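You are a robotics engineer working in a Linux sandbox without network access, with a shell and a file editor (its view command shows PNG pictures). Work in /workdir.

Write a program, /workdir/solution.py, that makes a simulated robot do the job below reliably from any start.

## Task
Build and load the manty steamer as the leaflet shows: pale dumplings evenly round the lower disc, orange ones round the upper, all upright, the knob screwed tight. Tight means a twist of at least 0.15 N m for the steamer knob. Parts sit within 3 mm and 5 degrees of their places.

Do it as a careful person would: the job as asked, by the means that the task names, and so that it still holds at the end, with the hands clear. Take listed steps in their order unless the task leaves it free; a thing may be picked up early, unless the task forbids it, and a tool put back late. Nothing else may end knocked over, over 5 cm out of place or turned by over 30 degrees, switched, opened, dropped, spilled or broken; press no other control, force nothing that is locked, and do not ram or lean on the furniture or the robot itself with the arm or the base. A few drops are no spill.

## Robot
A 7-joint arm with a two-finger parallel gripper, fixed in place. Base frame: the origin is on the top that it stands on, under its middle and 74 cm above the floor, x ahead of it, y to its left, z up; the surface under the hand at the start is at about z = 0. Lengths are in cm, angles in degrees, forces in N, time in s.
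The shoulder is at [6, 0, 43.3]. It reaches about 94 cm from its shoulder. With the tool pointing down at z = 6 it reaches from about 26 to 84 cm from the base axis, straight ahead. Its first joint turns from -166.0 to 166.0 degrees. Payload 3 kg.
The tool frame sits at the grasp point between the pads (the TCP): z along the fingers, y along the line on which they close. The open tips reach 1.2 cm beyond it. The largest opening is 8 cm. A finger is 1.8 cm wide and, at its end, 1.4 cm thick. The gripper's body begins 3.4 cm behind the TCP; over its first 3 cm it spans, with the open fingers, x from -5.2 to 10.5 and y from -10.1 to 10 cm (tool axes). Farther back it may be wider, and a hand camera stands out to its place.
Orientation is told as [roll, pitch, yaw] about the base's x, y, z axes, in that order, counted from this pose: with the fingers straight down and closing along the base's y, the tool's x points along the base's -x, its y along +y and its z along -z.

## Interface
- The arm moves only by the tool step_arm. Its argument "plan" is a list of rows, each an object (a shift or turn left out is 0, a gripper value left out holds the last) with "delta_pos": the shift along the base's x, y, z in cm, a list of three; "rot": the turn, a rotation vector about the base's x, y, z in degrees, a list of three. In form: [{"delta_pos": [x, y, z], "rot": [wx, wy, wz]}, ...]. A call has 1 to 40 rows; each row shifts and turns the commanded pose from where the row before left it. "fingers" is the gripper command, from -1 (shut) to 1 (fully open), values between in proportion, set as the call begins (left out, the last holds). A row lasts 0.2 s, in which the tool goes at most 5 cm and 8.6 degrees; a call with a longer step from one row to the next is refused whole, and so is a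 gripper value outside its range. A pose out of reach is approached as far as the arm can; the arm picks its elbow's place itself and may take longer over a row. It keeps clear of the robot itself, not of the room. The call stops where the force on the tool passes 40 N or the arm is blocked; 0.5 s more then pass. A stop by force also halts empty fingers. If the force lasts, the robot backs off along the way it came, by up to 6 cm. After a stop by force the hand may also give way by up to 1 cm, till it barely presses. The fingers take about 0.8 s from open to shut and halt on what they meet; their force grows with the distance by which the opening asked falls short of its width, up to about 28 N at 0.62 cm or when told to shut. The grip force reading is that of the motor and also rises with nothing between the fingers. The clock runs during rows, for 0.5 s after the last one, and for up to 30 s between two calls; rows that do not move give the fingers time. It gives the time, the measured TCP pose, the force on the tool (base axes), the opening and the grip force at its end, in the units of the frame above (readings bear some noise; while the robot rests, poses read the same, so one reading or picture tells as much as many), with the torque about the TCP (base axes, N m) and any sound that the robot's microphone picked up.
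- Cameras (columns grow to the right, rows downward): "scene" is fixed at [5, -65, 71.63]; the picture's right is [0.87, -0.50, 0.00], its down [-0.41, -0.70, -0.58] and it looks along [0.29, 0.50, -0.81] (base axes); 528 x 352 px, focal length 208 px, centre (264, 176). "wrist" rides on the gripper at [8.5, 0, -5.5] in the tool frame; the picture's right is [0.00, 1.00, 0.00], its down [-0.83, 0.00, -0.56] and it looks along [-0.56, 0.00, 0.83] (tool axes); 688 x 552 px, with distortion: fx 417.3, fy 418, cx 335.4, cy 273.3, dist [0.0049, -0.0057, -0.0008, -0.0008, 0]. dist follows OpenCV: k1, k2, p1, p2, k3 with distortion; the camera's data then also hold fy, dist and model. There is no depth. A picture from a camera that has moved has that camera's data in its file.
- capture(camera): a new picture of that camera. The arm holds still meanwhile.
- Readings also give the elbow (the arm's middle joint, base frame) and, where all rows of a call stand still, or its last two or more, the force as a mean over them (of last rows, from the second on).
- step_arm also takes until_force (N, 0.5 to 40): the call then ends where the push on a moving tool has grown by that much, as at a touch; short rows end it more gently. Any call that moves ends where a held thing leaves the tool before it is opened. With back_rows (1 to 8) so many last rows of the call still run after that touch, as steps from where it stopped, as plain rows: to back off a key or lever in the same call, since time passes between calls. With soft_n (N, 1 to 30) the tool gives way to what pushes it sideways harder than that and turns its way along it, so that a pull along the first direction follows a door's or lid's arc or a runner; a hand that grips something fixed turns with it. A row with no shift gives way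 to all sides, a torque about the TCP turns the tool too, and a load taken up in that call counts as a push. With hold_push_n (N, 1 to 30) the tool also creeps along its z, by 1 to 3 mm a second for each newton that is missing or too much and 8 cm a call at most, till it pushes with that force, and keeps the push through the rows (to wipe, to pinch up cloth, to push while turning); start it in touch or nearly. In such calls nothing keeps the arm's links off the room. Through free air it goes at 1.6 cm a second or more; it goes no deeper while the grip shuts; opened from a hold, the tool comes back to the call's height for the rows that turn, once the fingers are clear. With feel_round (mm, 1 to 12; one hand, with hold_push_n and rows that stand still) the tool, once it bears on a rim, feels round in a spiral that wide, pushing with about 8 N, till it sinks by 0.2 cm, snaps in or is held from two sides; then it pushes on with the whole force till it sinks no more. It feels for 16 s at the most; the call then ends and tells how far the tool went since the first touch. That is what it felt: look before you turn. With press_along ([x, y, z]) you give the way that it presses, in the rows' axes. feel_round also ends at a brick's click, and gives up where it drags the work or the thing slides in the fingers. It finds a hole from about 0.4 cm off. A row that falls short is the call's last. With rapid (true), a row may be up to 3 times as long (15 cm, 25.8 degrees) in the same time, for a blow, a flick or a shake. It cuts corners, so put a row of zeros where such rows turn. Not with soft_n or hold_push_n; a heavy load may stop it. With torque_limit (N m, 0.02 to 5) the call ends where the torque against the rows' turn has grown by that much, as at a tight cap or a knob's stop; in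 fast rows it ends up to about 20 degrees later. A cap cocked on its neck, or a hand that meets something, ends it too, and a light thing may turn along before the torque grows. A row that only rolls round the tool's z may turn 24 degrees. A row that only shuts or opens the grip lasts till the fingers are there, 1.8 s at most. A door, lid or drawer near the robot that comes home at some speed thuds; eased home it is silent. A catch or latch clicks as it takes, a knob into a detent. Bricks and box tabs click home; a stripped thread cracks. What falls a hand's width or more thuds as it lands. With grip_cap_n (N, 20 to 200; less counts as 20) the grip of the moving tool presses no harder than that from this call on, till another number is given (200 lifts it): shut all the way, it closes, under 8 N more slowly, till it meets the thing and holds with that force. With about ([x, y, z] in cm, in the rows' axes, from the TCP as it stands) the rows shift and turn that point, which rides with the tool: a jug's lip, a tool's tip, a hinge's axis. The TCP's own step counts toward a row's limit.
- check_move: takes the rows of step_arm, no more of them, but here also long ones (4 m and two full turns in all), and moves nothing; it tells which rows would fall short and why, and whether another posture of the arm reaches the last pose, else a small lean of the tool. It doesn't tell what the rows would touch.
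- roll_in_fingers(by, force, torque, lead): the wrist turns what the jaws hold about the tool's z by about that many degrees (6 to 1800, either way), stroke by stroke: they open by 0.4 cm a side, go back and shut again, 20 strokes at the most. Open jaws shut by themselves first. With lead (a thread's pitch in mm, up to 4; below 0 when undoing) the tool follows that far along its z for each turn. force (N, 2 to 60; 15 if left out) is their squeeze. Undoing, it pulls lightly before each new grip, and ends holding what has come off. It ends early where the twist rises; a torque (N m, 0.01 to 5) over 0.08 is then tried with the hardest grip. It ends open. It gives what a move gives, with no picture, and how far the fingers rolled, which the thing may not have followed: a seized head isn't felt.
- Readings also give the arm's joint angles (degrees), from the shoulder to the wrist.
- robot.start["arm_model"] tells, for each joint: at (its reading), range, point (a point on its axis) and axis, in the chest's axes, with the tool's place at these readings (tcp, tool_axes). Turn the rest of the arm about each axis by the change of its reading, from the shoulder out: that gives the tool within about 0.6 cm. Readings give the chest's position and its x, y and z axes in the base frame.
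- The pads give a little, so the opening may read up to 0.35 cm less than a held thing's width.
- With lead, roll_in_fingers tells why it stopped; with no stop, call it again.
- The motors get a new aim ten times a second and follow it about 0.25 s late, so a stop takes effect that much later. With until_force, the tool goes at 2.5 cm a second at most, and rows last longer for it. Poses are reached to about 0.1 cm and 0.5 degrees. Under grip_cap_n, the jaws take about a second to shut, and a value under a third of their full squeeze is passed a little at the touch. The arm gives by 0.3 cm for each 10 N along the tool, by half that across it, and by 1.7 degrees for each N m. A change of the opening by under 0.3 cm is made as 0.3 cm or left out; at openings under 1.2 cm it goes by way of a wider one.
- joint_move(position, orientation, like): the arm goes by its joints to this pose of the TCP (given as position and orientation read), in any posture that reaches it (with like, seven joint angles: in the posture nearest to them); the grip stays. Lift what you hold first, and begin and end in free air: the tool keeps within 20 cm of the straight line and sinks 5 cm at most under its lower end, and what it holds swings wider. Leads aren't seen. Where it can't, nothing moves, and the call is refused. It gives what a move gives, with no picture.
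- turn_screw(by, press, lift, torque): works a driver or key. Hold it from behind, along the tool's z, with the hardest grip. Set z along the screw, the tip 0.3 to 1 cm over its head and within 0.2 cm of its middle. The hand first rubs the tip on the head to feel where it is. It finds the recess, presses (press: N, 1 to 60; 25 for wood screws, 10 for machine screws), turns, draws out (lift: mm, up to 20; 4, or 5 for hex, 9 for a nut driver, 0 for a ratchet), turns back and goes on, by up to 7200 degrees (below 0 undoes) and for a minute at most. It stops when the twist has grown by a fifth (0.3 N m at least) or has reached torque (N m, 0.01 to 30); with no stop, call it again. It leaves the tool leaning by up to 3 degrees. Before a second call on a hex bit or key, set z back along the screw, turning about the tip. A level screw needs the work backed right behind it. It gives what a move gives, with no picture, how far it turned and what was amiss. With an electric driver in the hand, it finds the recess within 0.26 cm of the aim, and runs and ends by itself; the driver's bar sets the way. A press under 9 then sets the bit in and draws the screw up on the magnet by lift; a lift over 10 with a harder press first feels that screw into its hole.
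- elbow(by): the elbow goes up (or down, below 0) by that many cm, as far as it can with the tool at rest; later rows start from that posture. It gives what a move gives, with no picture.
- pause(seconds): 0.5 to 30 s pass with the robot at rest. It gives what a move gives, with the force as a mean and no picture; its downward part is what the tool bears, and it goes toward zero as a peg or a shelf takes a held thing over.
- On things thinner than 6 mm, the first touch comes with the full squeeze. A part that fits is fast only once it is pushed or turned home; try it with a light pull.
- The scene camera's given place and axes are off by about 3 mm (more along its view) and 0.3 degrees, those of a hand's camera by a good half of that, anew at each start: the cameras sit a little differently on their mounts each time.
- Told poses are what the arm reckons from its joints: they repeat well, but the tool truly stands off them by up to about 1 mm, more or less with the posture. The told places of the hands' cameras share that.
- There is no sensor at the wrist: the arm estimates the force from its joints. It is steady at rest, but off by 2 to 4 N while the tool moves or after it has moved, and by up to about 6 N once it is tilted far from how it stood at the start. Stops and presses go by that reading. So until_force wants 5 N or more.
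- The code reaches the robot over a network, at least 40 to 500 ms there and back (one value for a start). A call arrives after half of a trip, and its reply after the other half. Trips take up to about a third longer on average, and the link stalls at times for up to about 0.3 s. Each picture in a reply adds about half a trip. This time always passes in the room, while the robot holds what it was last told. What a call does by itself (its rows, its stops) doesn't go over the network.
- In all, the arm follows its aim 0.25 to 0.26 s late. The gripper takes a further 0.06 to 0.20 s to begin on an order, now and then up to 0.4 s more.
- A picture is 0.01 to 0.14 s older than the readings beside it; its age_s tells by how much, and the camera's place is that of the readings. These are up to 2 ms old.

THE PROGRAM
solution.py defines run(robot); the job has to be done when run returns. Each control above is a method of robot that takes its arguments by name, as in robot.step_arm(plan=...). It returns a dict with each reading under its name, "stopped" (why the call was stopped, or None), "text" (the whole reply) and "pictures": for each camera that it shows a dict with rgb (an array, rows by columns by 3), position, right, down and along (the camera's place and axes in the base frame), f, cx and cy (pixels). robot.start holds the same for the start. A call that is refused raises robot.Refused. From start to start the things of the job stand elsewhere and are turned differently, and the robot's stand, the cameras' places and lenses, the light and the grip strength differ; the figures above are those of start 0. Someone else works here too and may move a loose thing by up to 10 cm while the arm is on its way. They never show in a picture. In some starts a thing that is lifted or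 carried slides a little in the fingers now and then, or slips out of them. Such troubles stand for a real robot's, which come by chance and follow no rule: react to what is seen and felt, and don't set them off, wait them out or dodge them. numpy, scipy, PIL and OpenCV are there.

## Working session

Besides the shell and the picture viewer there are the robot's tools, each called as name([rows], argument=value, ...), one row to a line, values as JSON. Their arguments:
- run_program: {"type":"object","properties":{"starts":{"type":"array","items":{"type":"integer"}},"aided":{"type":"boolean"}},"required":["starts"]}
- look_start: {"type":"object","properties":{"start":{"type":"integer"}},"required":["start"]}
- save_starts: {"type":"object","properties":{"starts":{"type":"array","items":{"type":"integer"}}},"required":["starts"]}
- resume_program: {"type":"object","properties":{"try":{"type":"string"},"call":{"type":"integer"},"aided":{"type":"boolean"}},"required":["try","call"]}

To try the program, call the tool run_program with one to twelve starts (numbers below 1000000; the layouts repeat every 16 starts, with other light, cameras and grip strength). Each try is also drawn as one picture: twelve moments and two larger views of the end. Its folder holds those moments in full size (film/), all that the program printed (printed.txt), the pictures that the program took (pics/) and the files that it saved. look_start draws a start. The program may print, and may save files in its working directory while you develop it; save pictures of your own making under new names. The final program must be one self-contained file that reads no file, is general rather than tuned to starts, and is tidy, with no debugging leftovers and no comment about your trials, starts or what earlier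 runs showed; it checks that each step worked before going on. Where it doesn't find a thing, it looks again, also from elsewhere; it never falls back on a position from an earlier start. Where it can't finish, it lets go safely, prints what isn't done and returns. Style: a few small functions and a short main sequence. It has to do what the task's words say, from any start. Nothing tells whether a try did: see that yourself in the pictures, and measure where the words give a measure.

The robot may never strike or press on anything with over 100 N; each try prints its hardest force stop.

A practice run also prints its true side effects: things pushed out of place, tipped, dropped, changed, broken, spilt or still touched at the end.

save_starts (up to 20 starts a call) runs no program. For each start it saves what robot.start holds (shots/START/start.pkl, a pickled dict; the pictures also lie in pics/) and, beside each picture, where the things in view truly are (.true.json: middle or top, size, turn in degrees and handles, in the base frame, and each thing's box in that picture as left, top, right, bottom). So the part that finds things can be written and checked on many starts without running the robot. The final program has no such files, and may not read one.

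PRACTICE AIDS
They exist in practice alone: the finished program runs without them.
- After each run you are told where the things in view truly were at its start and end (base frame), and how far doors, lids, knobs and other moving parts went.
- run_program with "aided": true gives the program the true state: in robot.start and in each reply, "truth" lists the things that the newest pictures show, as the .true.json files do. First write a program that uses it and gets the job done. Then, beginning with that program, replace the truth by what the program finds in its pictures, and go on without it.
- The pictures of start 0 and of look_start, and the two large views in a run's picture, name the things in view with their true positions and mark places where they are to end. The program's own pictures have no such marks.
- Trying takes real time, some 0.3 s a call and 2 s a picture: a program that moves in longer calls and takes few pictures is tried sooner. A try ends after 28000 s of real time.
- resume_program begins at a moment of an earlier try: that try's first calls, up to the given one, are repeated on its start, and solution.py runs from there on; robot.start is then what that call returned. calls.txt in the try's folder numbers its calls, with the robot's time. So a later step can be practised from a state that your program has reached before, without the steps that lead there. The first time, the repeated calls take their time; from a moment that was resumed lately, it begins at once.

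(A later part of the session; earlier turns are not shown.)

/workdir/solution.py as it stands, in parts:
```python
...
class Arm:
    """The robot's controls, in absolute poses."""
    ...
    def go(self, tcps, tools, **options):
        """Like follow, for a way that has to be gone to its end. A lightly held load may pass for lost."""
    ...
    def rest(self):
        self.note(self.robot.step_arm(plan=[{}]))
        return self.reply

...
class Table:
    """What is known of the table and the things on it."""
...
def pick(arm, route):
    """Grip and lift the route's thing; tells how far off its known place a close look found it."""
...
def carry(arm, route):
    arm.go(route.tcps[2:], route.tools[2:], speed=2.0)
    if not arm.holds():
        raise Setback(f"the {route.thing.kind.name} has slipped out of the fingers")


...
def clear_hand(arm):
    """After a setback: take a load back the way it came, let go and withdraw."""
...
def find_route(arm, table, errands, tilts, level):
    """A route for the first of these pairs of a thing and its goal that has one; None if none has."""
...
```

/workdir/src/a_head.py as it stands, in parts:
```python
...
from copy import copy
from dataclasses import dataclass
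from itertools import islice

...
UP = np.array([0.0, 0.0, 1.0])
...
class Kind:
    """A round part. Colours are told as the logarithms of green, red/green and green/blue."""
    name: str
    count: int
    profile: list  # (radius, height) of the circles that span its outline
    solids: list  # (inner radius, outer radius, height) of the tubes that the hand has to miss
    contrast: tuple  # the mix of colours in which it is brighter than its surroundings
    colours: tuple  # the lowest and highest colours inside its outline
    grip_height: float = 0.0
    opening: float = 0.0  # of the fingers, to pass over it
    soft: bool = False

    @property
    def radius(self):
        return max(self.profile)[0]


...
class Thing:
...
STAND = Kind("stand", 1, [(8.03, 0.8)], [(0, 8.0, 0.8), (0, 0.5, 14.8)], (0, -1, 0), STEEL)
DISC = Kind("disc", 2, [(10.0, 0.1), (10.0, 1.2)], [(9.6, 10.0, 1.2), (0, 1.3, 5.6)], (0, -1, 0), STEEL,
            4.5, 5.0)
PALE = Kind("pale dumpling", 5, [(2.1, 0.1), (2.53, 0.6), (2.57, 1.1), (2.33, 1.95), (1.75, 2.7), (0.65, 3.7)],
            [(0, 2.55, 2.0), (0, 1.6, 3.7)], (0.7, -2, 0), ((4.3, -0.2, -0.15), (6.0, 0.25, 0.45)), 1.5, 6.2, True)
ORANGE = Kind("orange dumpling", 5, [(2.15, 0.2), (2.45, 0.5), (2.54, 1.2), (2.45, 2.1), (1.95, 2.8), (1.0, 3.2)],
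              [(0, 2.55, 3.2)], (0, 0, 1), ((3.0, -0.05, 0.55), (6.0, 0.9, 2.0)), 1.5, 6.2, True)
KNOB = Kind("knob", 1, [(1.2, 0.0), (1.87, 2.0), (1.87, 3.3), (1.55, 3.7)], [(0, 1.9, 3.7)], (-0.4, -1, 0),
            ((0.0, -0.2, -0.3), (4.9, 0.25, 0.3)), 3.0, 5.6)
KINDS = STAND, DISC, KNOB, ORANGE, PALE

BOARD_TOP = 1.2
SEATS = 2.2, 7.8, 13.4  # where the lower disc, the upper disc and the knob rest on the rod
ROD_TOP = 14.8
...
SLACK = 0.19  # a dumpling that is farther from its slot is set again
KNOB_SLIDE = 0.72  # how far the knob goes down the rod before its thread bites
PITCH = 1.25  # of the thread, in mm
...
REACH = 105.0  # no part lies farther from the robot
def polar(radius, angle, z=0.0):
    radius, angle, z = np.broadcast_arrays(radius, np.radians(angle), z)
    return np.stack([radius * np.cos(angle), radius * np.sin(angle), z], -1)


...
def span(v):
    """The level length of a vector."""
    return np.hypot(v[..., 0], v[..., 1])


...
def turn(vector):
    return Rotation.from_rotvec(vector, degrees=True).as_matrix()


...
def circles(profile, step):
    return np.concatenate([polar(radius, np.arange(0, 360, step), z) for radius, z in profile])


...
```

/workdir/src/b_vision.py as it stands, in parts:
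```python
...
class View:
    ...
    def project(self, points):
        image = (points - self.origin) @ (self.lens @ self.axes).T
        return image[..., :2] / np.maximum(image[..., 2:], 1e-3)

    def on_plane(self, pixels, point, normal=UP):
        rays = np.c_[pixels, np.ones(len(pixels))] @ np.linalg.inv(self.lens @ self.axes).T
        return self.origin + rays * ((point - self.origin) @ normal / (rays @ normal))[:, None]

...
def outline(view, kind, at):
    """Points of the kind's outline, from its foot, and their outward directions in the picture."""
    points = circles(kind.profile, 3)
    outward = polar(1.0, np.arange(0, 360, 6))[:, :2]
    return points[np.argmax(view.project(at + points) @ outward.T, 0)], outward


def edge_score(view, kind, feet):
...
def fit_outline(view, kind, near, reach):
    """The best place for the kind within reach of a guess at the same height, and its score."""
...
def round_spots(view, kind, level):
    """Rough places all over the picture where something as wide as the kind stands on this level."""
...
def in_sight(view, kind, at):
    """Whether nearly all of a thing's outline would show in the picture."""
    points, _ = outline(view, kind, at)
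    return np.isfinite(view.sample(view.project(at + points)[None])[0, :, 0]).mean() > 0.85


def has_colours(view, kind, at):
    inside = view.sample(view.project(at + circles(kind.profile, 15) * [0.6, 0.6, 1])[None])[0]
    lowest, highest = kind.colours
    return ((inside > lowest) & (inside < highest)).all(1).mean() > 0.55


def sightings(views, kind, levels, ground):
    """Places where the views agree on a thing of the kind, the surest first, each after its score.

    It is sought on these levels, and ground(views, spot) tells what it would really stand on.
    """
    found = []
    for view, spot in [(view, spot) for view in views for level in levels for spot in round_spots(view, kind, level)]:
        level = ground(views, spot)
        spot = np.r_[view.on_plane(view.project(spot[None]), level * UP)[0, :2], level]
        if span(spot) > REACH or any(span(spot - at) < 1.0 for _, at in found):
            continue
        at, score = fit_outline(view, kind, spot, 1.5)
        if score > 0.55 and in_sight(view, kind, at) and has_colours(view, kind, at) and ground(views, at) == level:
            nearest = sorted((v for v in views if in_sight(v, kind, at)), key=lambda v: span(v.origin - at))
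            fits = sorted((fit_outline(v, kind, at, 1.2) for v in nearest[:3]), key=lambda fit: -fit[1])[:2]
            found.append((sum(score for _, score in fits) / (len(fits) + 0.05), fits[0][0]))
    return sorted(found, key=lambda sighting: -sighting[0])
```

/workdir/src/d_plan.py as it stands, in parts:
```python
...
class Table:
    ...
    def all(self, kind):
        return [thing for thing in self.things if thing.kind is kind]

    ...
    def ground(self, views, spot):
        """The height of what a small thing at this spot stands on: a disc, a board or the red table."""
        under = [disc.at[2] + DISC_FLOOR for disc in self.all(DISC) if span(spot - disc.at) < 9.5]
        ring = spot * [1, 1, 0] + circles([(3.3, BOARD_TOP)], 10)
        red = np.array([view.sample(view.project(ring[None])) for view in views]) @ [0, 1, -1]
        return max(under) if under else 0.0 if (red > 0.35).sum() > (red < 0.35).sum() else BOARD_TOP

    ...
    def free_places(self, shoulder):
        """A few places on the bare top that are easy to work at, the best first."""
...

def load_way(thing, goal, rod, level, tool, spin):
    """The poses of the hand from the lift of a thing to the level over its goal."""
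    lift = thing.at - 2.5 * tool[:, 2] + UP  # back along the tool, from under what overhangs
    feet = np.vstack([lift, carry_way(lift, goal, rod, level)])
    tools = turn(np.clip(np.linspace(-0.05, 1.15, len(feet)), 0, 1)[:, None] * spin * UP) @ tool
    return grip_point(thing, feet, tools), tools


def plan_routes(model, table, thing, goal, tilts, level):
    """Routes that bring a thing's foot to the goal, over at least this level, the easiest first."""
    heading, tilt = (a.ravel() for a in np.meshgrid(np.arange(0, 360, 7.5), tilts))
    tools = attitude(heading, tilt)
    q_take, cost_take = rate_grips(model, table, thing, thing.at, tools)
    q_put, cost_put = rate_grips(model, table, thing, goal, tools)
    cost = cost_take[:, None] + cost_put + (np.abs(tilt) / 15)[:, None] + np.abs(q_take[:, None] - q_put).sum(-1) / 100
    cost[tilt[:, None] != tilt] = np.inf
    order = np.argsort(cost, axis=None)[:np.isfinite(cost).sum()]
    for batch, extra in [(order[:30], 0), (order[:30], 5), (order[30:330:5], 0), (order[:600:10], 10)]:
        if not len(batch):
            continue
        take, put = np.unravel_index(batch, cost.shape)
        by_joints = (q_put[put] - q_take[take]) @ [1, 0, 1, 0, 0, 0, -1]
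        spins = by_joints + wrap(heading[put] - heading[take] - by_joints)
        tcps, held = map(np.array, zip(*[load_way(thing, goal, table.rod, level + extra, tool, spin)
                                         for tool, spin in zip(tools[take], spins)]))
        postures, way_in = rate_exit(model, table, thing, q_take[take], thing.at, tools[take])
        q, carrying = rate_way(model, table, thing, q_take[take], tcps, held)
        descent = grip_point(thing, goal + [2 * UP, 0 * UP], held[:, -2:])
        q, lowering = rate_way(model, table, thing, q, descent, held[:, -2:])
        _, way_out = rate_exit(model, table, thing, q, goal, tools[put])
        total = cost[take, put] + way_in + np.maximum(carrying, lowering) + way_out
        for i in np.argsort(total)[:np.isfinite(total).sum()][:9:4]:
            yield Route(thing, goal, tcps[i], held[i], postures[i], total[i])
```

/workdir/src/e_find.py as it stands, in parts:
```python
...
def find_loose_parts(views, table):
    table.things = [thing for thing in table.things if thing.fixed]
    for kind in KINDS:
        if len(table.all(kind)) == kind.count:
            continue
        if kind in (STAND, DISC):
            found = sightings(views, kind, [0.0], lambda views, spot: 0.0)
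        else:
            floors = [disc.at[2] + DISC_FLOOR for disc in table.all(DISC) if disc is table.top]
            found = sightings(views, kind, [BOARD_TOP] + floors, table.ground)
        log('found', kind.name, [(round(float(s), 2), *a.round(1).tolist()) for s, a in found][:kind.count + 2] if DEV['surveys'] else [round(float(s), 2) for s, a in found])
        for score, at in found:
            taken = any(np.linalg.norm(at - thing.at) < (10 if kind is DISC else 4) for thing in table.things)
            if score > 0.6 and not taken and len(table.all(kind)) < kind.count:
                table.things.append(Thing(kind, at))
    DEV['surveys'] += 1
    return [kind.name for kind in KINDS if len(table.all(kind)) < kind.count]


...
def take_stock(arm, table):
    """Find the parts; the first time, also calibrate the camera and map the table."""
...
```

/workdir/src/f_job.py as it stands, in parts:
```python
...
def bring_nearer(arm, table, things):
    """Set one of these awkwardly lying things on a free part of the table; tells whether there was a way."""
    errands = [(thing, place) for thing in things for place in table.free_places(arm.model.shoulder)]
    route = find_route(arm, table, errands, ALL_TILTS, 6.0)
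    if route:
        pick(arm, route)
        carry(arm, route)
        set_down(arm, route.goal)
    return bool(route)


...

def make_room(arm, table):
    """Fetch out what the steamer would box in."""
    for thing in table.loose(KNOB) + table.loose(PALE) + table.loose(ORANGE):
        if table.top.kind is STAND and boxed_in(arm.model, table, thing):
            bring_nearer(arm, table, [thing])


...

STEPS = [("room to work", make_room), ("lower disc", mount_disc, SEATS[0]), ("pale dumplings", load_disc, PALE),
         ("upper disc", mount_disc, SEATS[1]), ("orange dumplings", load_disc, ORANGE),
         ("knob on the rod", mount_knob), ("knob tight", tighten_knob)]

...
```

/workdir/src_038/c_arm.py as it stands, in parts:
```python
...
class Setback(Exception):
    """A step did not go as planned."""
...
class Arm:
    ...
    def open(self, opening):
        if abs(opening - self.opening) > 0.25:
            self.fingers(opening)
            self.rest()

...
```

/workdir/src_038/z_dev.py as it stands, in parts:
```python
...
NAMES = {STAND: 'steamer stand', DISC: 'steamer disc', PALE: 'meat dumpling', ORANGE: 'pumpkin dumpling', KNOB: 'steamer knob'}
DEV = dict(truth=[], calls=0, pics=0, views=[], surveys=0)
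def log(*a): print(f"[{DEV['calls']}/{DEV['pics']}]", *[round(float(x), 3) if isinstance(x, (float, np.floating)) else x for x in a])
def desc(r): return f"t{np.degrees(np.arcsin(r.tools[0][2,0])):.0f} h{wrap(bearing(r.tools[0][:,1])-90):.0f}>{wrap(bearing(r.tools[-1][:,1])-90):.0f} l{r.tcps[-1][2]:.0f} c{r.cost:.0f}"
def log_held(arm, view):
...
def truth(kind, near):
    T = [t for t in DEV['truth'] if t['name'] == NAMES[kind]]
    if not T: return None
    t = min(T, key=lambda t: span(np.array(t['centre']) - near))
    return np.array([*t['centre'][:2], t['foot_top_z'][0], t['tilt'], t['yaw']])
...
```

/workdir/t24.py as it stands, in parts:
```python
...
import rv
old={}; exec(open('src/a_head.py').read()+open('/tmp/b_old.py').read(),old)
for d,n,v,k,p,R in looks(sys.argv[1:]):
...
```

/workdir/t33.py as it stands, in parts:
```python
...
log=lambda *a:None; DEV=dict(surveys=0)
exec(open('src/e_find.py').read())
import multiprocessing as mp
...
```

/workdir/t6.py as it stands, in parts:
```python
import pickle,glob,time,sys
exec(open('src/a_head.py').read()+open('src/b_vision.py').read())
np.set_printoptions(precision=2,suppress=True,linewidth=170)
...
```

View /workdir/v/c.png

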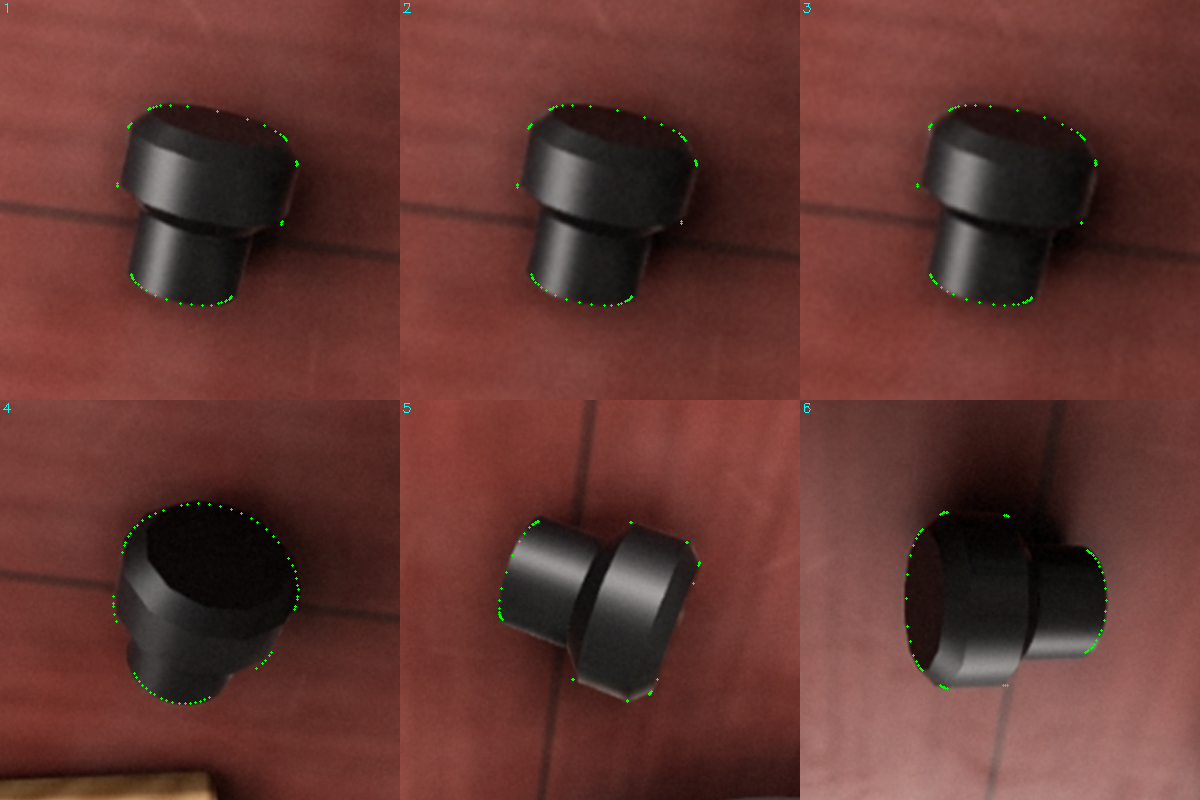

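```bash
cd /workdir && cp -r src src_044 && python - <<'E'
import re
def sub(f, a, b, n=1):
    s=open(f).read(); assert s.count(a)>=1, (f,a); assert n==0 or s.count(a)==n, (f,a,s.count(a)); open(f,'w').write(s.replace(a,b))
A='src/a_head.py'; B='src/b_vision.py'; D='src/d_plan.py'; E='src/e_find.py'; F='src/f_job.py'
sub(A,'from dataclasses import dataclass\n','from dataclasses import dataclass, replace\n')
sub(A,'''    soft: bool = False

''','''    soft: bool = False
    lean: float = 0.0  # how far it has tipped over
    toward: float = 0.0  # the bearing that its top has tipped to

''')
sub(A,'''KINDS = STAND, DISC, KNOB, ORANGE, PALE
''','''KINDS = STAND, DISC, KNOB, ORANGE, PALE
TIPPED_KNOBS = [replace(KNOB, grip_height=1.85, lean=lean, toward=toward)
                for lean in (71, 90, 180) for toward in range(0, 360 if lean < 180 else 1, 15)]
''')
sub(A,'''KNOB_SLIDE =''','''KNOB_WAIST = 2.2  # a tipped knob's place is the spot under this point of its axis
RIGHTING = 75  # how far a tipped knob is turned back in one go
KNOB_SLIDE =''')
sub(B,'''    points = circles(kind.profile, 3)
''','''    points = circles(kind.profile, 3)
    if kind.lean:
        points = (points - KNOB_WAIST * UP) @ turn(polar(kind.lean, kind.toward + 90)).T
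        points -= points[:, 2].min() * UP
''')
s=open(B).read()
s=s[:s.index('def sightings')]+'''def agreed_fit(views, kind, near):
    """How well the nearest views bear out a thing of the kind at about this place, and that thing."""
    nearest = sorted((view for view in views if in_sight(view, kind, near)), key=lambda view: span(view.origin - near))
    fits = sorted((fit_outline(view, kind, near, 1.2) for view in nearest[:3]), key=lambda fit: -fit[1])[:2]
    score = sum(score for _, score in fits) / (len(fits) + 0.05) - 0.05 * bool(kind.lean)
    return score, Thing(kind, fits[0][0] if fits else near)


def sightings(views, kind, levels, ground):
    """The things of the kind that the views agree on, the surest first, each after its score.

    They are sought on these levels, and ground(views, spot) tells what one would really stand on.
    """
    found, poses = [], [kind] + TIPPED_KNOBS * (kind is KNOB)
    for view, spot in [(view, spot) for view in views for level in levels for spot in round_spots(view, kind, level)]:
        level = ground(views, spot)
        spot = np.r_[view.on_plane(view.project(spot[None]), level * UP)[0, :2], level]
        if span(spot) > REACH or any(span(spot - thing.at) < 1.0 for _, thing in found):
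            continue
        at, score = fit_outline(view, kind, spot, 1.5)
        likely = score > (0.4 if kind is KNOB else 0.55) and in_sight(view, kind, at)
        if likely and has_colours(view, kind, at) and ground(views, at) == level:
            found.append(max((agreed_fit(views, pose, at) for pose in poses), key=lambda fit: fit[0]))
    return sorted(found, key=lambda sighting: -sighting[0])


'''
open(B,'w').write(s)
sub(D,'if thing.kind is kind]','if thing.kind.name == kind.name]')
sub(D,'''def load_way(thing, goal, rod, level, tool, spin):
    """The poses of the hand from the lift of a thing to the level over its goal."""''','''def load_way(thing, goal, rod, level, tool, spin, nod):
    """The poses of the hand from the lift of a thing to the level over its goal; it spins and nods on the way."""''')
sub(D,'''    tools = turn(np.clip(np.linspace(-0.05, 1.15, len(feet)), 0, 1)[:, None] * spin * UP) @ tool
''','''    done = np.clip(np.linspace(-0.05, 1.15, len(feet)), 0, 1)[:, None]
    tools = turn(done * spin * UP) @ tool @ turn(done * [0, nod, 0])
''')
sub(D,'''def plan_routes(''','''def keeps_upright(kind, heading, tilt):
    """For each pair of a grip to take a thing and one to put it: whether it is then upright, or more nearly so."""
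    nod = tilt - tilt[:, None]
    if not kind.lean:
        return nod == 0
    along = np.cos(np.radians(heading - kind.toward))[:, None]
    return (np.abs(along) > 0.99) & (np.abs(nod + RIGHTING * along) < 5)


def plan_routes(''')
sub(D,'cost[tilt[:, None] != tilt] = np.inf','cost[~keeps_upright(thing.kind, heading, tilt)] = np.inf')
sub(D,'''load_way(thing, goal, table.rod, level + extra, tool, spin)
                                         for tool, spin in zip(tools[take], spins)]))''','''load_way(thing, goal, table.rod, level + extra, *turns)
                                         for turns in zip(tools[take], spins, tilt[put] - tilt[take])]))''')
sub(E,'''        log('found', kind.name, [(round(float(s), 2), *a.round(1).tolist()) for s, a in found][:kind.count + 2] if DEV['surveys'] else [round(float(s), 2) for s, a in found])
        for score, at in found:
            taken = any(np.linalg.norm(at - thing.at) < (10 if kind is DISC else 4) for thing in table.things)
            if score > 0.6 and not taken and len(table.all(kind)) < kind.count:
                table.things.append(Thing(kind, at))
''','''        log('found', kind.name, [(round(float(s), 2), *t.at.round(1).tolist(), t.kind.lean, t.kind.toward) for s, t in found][:kind.count + 2] if DEV['surveys'] else [round(float(s), 2) for s, a in found])
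        for score, new in found:
            taken = any(np.linalg.norm(new.at - thing.at) < (10 if kind is DISC else 4) for thing in table.things)
            if score > 0.6 and not taken and len(table.all(kind)) < kind.count:
                table.things.append(new)
''')
sub(F,'''    errands = [(thing, place) for thing in things for place in table.free_places(arm.model.shoulder)]
''','''    errands = [(thing, place + 0.65 * UP * bool(thing.kind.lean))  # a knob gets taller as it is righted
               for thing in things for place in table.free_places(arm.model.shoulder)]
''')
sub(F,'''def make_room(''','''def right_knob(arm, table):
    """A knob that has fallen and tipped over is set on its foot again."""
    for _ in range(5):
        if not table.all(KNOB)[0].kind.lean:
            return
        if not bring_nearer(arm, table, table.all(KNOB)):
            break
        take_stock(arm, table)
    raise Setback("the knob can't be set upright")


def make_room(''')
sub(F,'''STEPS = [("room to work", make_room), ("lower disc", mount_disc, SEATS[0]), ("pale dumplings", load_disc, PALE),
         ("upper disc", mount_disc, SEATS[1]), ("orange dumplings", load_disc, ORANGE),
''','''STEPS = [("knob upright", right_knob), ("room to work", make_room),
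         ("lower disc", mount_disc, SEATS[0]), ("pale dumplings", load_disc, PALE),
         ("upper disc", mount_disc, SEATS[1]), ("orange dumplings", load_disc, ORANGE),
''')
Z='src/z_dev.py'
sub(Z,"if t['name'] == NAMES[kind]]","if t['name'] == {k.name: n for k, n in NAMES.items()}[kind.name]]")
sub(Z,'''t{np.degrees(np.arcsin(r.tools[0][2,0])):.0f} h''','''t{np.degrees(np.arcsin(r.tools[0][2,0])):.0f}{'>%.0f' % np.degrees(np.arcsin(r.tools[-1][2,0])) if r.thing.kind.lean else ''} h''')
E
tail -3 src/b_vision.py | cat -A | tail -3; head -3 src/c_arm.py; cat t33.py
```

```text
    return sorted(found, key=lambda sighting: -sighting[0])$
$
$
# ---------------------------------------------------------------- the arm

class Setback(Exception):
from t31 import *
log=lambda *a:None; DEV=dict(surveys=0)
exec(open('src/e_find.py').read())
import multiprocessing as mp
def one(a):
    d,i=a; R=Run(d); SS=surveys(R)
    if i>=len(SS): return
    S=SS[i]; V=[R.view(n,np.zeros(6) if S[0]==1 else None) for n in S]
    T=[]
    for n in S:
        for k,p,t in R.truth(n):
            if not any(k is kk and np.linalg.norm(p-q)<1 for kk,q in T): T.append((k,p))
    tb=Table(); ds=[p for k,p in T if k is DISC and p[2]>1]
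    if ds:
        z=max(p[2] for p in ds); tb.things=[Thing(STAND,ds[0]*[1,1,0],True)]+[Thing(DISC,ds[0]*[1,1,0]+s*UP,True) for s in SEATS[:2] if s<z+.5]
        if z>5: tb.things+=[Thing(PALE,ds[0]*[1,1,0]+polar(6.2,72*j,2.55),True) for j in range(5)]
    global sightings
    S0=globals().setdefault('_S0',sightings); rec=[]
    def sightings(v,k,*a):
        f=S0(v,k,*a); rec.append((k,f)); return f
    miss=find_loose_parts(V,tb)
    false=sorted([(round(float(s),2),k.name[:4],a.round(0).tolist()) for k,f in rec for s,a in f if not any(np.linalg.norm(a-p)<(1.5 if kk is k else 0) for kk,p in T) and s>.55],reverse=True)[:2]
    low=[round(float(min(max([s for s,a in f if np.linalg.norm(a-t.at)<1]+[0]) for t in tb.loose(k))),2) for k,f in rec if tb.loose(k)]
    err=[(t.kind.name[:4],min((t.at-p for k,p in T if k is t.kind),key=np.linalg.norm)) for t in tb.things if not t.fixed]
    return d[5:],S[0],miss,round(max([span(e) for _,e in err]+[0]),2),[(k,e) for k,e in err if np.linalg.norm(e)>.7],low,false
if __name__=='__main__':
  jobs=[(d,i) for p in sys.argv[1:] for d in sorted(glob.glob(f'runs/{p}_*')) for i in range(2)]
  with mp.Pool(2) as P:
    for r in P.imap(one,jobs):
        if r: print(*r)
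```

```bash
cd /workdir && cat > exp11.py <<'E'

def _run(robot):
    arm, table = Arm(robot), Table()
    rng = np.random.default_rng(int(abs(arm.tcp[1]) * 100))
    def knob_truth():
        for v in DEV['views'][::-1][:12]:
            for t in v['truth']:
                if 'knob' in t['name']: return t['centre'], t['tilt']
    drops = 0
    for _ in range(8):
        try:
            take_stock(arm, table)
            while drops < 5:
                k = table.all(KNOB)[0]
                log('STATE', k.kind.lean, k.kind.toward, k.at, 'truth', knob_truth())
                right_knob(arm, table)
                k = table.all(KNOB)[0]
                log('AFTER', k.kind.lean, k.at, 'truth', knob_truth())
                route = find_route(arm, table, [(k, p) for p in table.free_places(arm.model.shoulder)], (0,), 8.0)
                pick(arm, route); carry(arm, route)
                arm.go(route.goal + rng.uniform(7, 17) * UP, turn(rng.normal(0, 7, 3)) @ arm.tool)
                drops += 1
                log('DROP', arm.tcp)
                arm.open(8.0); arm.load = None; arm.rest()
                take_stock(arm, table)
            k = table.all(KNOB)[0]
            log('STATE', k.kind.lean, k.kind.toward, k.at, 'truth', knob_truth())
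            right_knob(arm, table)
            log('AFTER', knob_truth())
            return
        except (Setback, robot.Refused) as e:
            log('SETBACK', e); clear_hand(arm)
            if 'nowhere' in str(e): return
E
cat src/[a-z]_*.py exp11.py > solution.py; python -c "import solution"
```

```text
(no output)
```

run_program(starts=[1,3,6,12], aided=true)

```text
start 1: the program ran to its end; ended at 1113 s after 527 calls; force stops 0; side effects: none; picture: runs/045_start1/film.png
truly, at the start (base frame, cm): steamer stand middle [55.0, -16.1, 7.4], turned -41.0 degrees; steamer disc middle [39.9, 3.8, 2.8], turned -38.0 degrees; meat dumpling middle [17.4, -14.9, 3.1], turned -38.0 degrees; meat dumpling middle [24.1, -20.3, 3.1], turned 12.0 degrees; meat dumpling middle [31.2, -25.4, 3.1], turned 62.0 degrees; meat dumpling middle [25.2, -11.9, 3.1], turned 112.0 degrees; meat dumpling middle [32.0, -17.4, 3.1], turned 162.0 degrees; steamer disc middle [80.9, -32.0, 2.8], turned -44.0 degrees; pumpkin dumpling middle [57.4, -41.3, 2.8], turned -72.0 degrees; pumpkin dumpling middle [59.9, -49.6, 2.8], turned -22.0 degrees; pumpkin dumpling middle [62.9, -57.7, 2.8], turned 28.0 degrees; pumpkin dumpling middle [65.5, -43.2, 2.8], turned 78.0 degrees; pumpkin dumpling middle [68.1, -51.5, 2.8], turned 128.0 degrees; steamer knob middle [48.7, -31.7, 1.9], turned -42.0 degrees; meat dumpling board middle [26.3, -17.5, 0.6], turned -38.0 degrees; pumpkin dumpling board middle [63.3, -48.5, 0.6], turned -72.0 degrees
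truly, at the end (base frame, cm): steamer stand middle [55.0, -16.1, 7.4], turned -41.0 degrees; meat dumpling middle [31.2, -25.4, 3.1], turned 62.0 degrees; steamer disc middle [80.9, -32.0, 2.8], turned -44.0 degrees; pumpkin dumpling middle [57.4, -41.7, 2.8], turned -68.0 degrees; pumpkin dumpling middle [59.5, -49.7, 2.8], turned -20.0 degrees; pumpkin dumpling middle [62.7, -57.8, 2.8], turned 30.0 degrees; pumpkin dumpling middle [64.9, -43.2, 2.8], turned 80.0 degrees; pumpkin dumpling middle [67.8, -51.4, 2.8], turned 130.0 degrees; steamer knob middle [54.4, -33.7, 1.7], turned 32.0 degrees; meat dumpling board middle [26.3, -17.5, 0.6], turned -38.0 degrees

start 3: the program ran to its end; ended at 689 s after 366 calls; force stops 0; side effects: none; picture: runs/045_start3/film.png
truly, at the start (base frame, cm): steamer stand middle [53.9, 24.1, 7.4], turned -28.0 degrees; steamer disc middle [22.9, 33.1, 2.8], turned -2.0 degrees; meat dumpling middle [18.6, 9.1, 3.1], turned -9.0 degrees; meat dumpling middle [27.0, 7.6, 3.1], turned 41.0 degrees; meat dumpling middle [35.7, 6.6, 3.1], turned 91.0 degrees; meat dumpling middle [23.9, 15.5, 3.1], turned 141.0 degrees; meat dumpling middle [32.5, 14.1, 3.1], turned -169.0 degrees; steamer disc middle [81.9, 35.5, 2.8], turned 14.0 degrees; pumpkin dumpling middle [71.1, 9.3, 2.8], turned -16.0 degrees; pumpkin dumpling middle [79.3, 6.8, 2.8], turned 34.0 degrees; pumpkin dumpling middle [87.7, 4.7, 2.8], turned 84.0 degrees; pumpkin dumpling middle [77.1, 15.0, 2.8], turned 134.0 degrees; pumpkin dumpling middle [85.5, 12.5, 2.8], turned -176.0 degrees; steamer knob middle [58.1, 8.3, 1.9], turned -9.0 degrees; meat dumpling board middle [27.6, 11.2, 0.6], turned -9.0 degrees; pumpkin dumpling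 board middle [80.3, 10.3, 0.6], turned -16.0 degrees
truly, at the end (base frame, cm): steamer stand middle [53.9, 24.1, 7.4], turned -28.0 degrees; steamer disc middle [22.9, 33.1, 2.8], turned -2.0 degrees; meat dumpling middle [18.6, 9.1, 3.1], turned -9.0 degrees; meat dumpling middle [27.0, 7.6, 3.1], turned 41.0 degrees; meat dumpling middle [35.7, 6.6, 3.1], turned 91.0 degrees; meat dumpling middle [23.9, 15.5, 3.1], turned 141.0 degrees; meat dumpling middle [32.5, 14.1, 3.1], turned -169.0 degrees; steamer disc middle [81.9, 35.5, 2.8], turned 14.0 degrees; pumpkin dumpling middle [71.1, 9.3, 2.8], turned -16.0 degrees; pumpkin dumpling middle [79.3, 6.8, 2.8], turned 34.0 degrees; pumpkin dumpling middle [87.7, 4.7, 2.8], turned 84.0 degrees; pumpkin dumpling middle [77.1, 15.0, 2.8], turned 134.0 degrees; pumpkin dumpling middle [85.5, 12.5, 2.8], turned -176.0 degrees; steamer knob middle [42.2, 6.5, 1.9], turned 98.0 degrees

start 6: the program ran to its end; ended at 905 s after 441 calls; force stops 0; side effects: none; picture: runs/045_start6/film.png
truly, at the start (base frame, cm): steamer stand middle [56.6, -18.9, 7.4], turned -59.0 degrees; steamer disc middle [38.9, 0.0, 2.8], turned -74.0 degrees; meat dumpling middle [20.2, -18.1, 3.1], turned -49.0 degrees; meat dumpling middle [25.6, -24.8, 3.1], turned 1.0 degrees; meat dumpling middle [31.5, -31.2, 3.1], turned 51.0 degrees; meat dumpling middle [28.4, -16.8, 3.1], turned 101.0 degrees; meat dumpling middle [34.0, -23.4, 3.1], turned 151.0 degrees; steamer disc middle [81.2, -32.5, 2.8], turned -49.0 degrees; pumpkin dumpling middle [57.2, -42.8, 2.8], turned -59.0 degrees; pumpkin dumpling middle [61.5, -50.2, 2.8], turned -9.0 degrees; pumpkin dumpling middle [66.3, -57.5, 2.8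], turned 41.0 degrees; pumpkin dumpling middle [65.5, -42.8, 2.8], turned 91.0 degrees; pumpkin dumpling middle [69.9, -50.2, 2.8], turned 141.0 degrees; steamer knob middle [47.9, -36.2, 1.9], turned -64.0 degrees; steamer leaflet middle [76.7, 2.8, 13.3], turned -45.0 degrees; meat dumpling board middle [28.4, -22.4, 0.6], turned -49.0 degrees
truly, at the end (base frame, cm): steamer stand middle [56.6, -18.9, 7.4], turned -59.0 degrees; meat dumpling middle [20.2, -18.1, 3.1], turned -49.0 degrees; meat dumpling middle [31.5, -31.2, 3.1], turned 51.0 degrees; steamer disc middle [81.2, -32.5, 2.8], turned -49.0 degrees; pumpkin dumpling middle [57.2, -42.8, 2.8], turned -59.0 degrees; pumpkin dumpling middle [61.5, -50.2, 2.8], turned -9.0 degrees; pumpkin dumpling middle [66.3, -57.5, 2.8], turned 41.0 degrees; pumpkin dumpling middle [65.5, -42.8, 2.8], turned 91.0 degrees; pumpkin dumpling middle [69.9, -50.2, 2.8], turned 141.0 degrees; steamer knob middle [40.5, -31.7, 1.7], turned -127.0 degrees; meat dumpling board middle [28.4, -22.4, 0.6], turned -49.0 degrees

start 12: the program ran to its end; ended at 824 s after 503 calls; force stops 0; side effects: none; picture: runs/045_start12/film.png
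truly, at the start (base frame, cm): steamer stand middle [55.4, -17.5, 7.4], turned -39.0 degrees; steamer disc middle [41.1, 3.4, 2.8], turned -50.0 degrees; meat dumpling middle [22.2, -14.7, 3.1], turned -70.0 degrees; meat dumpling middle [24.9, -22.9, 3.1], turned -20.0 degrees; meat dumpling middle [28.1, -31.0, 3.1], turned 30.0 degrees; meat dumpling middle [30.4, -16.4, 3.1], turned 80.0 degrees; meat dumpling middle [33.2, -24.6, 3.1], turned 130.0 degrees; steamer disc middle [76.6, -31.8, 2.8], turned -44.0 degrees; pumpkin dumpling middle [52.7, -47.8, 2.8], turned -34.0 degrees; pumpkin dumpling middle [59.7, -52.8, 2.8], turned 16.0 degrees; pumpkin dumpling middle [67.1, -57.4, 2.8], turned 66.0 degrees; pumpkin dumpling middle [60.2, -44.3, 2.8], turned 116.0 degrees; pumpkin dumpling middle [67.4, -49.3, 2.8], turned 166.0 degrees; steamer knob middle [50.5, -34.3, 1.9], turned -29.0 degrees; meat dumpling board middle [28.3, -21.7, 0.6], turned -70.0 degrees
truly, at the end (base frame, cm): steamer stand middle [55.4, -17.5, 7.4], turned -39.0 degrees; steamer disc middle [41.1, 3.4, 2.8], turned -50.0 degrees; meat dumpling middle [22.2, -14.7, 3.1], turned -70.0 degrees; meat dumpling middle [24.9, -22.9, 3.1], turned -20.0 degrees; meat dumpling middle [28.1, -31.0, 3.1], turned 30.0 degrees; meat dumpling middle [30.4, -16.4, 3.1], turned 80.0 degrees; meat dumpling middle [33.2, -24.6, 3.1], turned 130.0 degrees; steamer disc middle [76.6, -31.8, 2.8], turned -44.0 degrees; pumpkin dumpling middle [53.4, -48.0, 2.8], turned -34.0 degrees; pumpkin dumpling middle [60.4, -53.0, 2.8], turned 16.0 degrees; pumpkin dumpling middle [67.8, -57.6, 2.8], turned 66.0 degrees; pumpkin dumpling middle [60.9, -44.5, 2.8], turned 116.0 degrees; pumpkin dumpling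 middle [68.1, -49.5, 2.8], turned 166.0 degrees; steamer knob middle [58.3, -34.4, 1.9], turned -42.0 degrees
```

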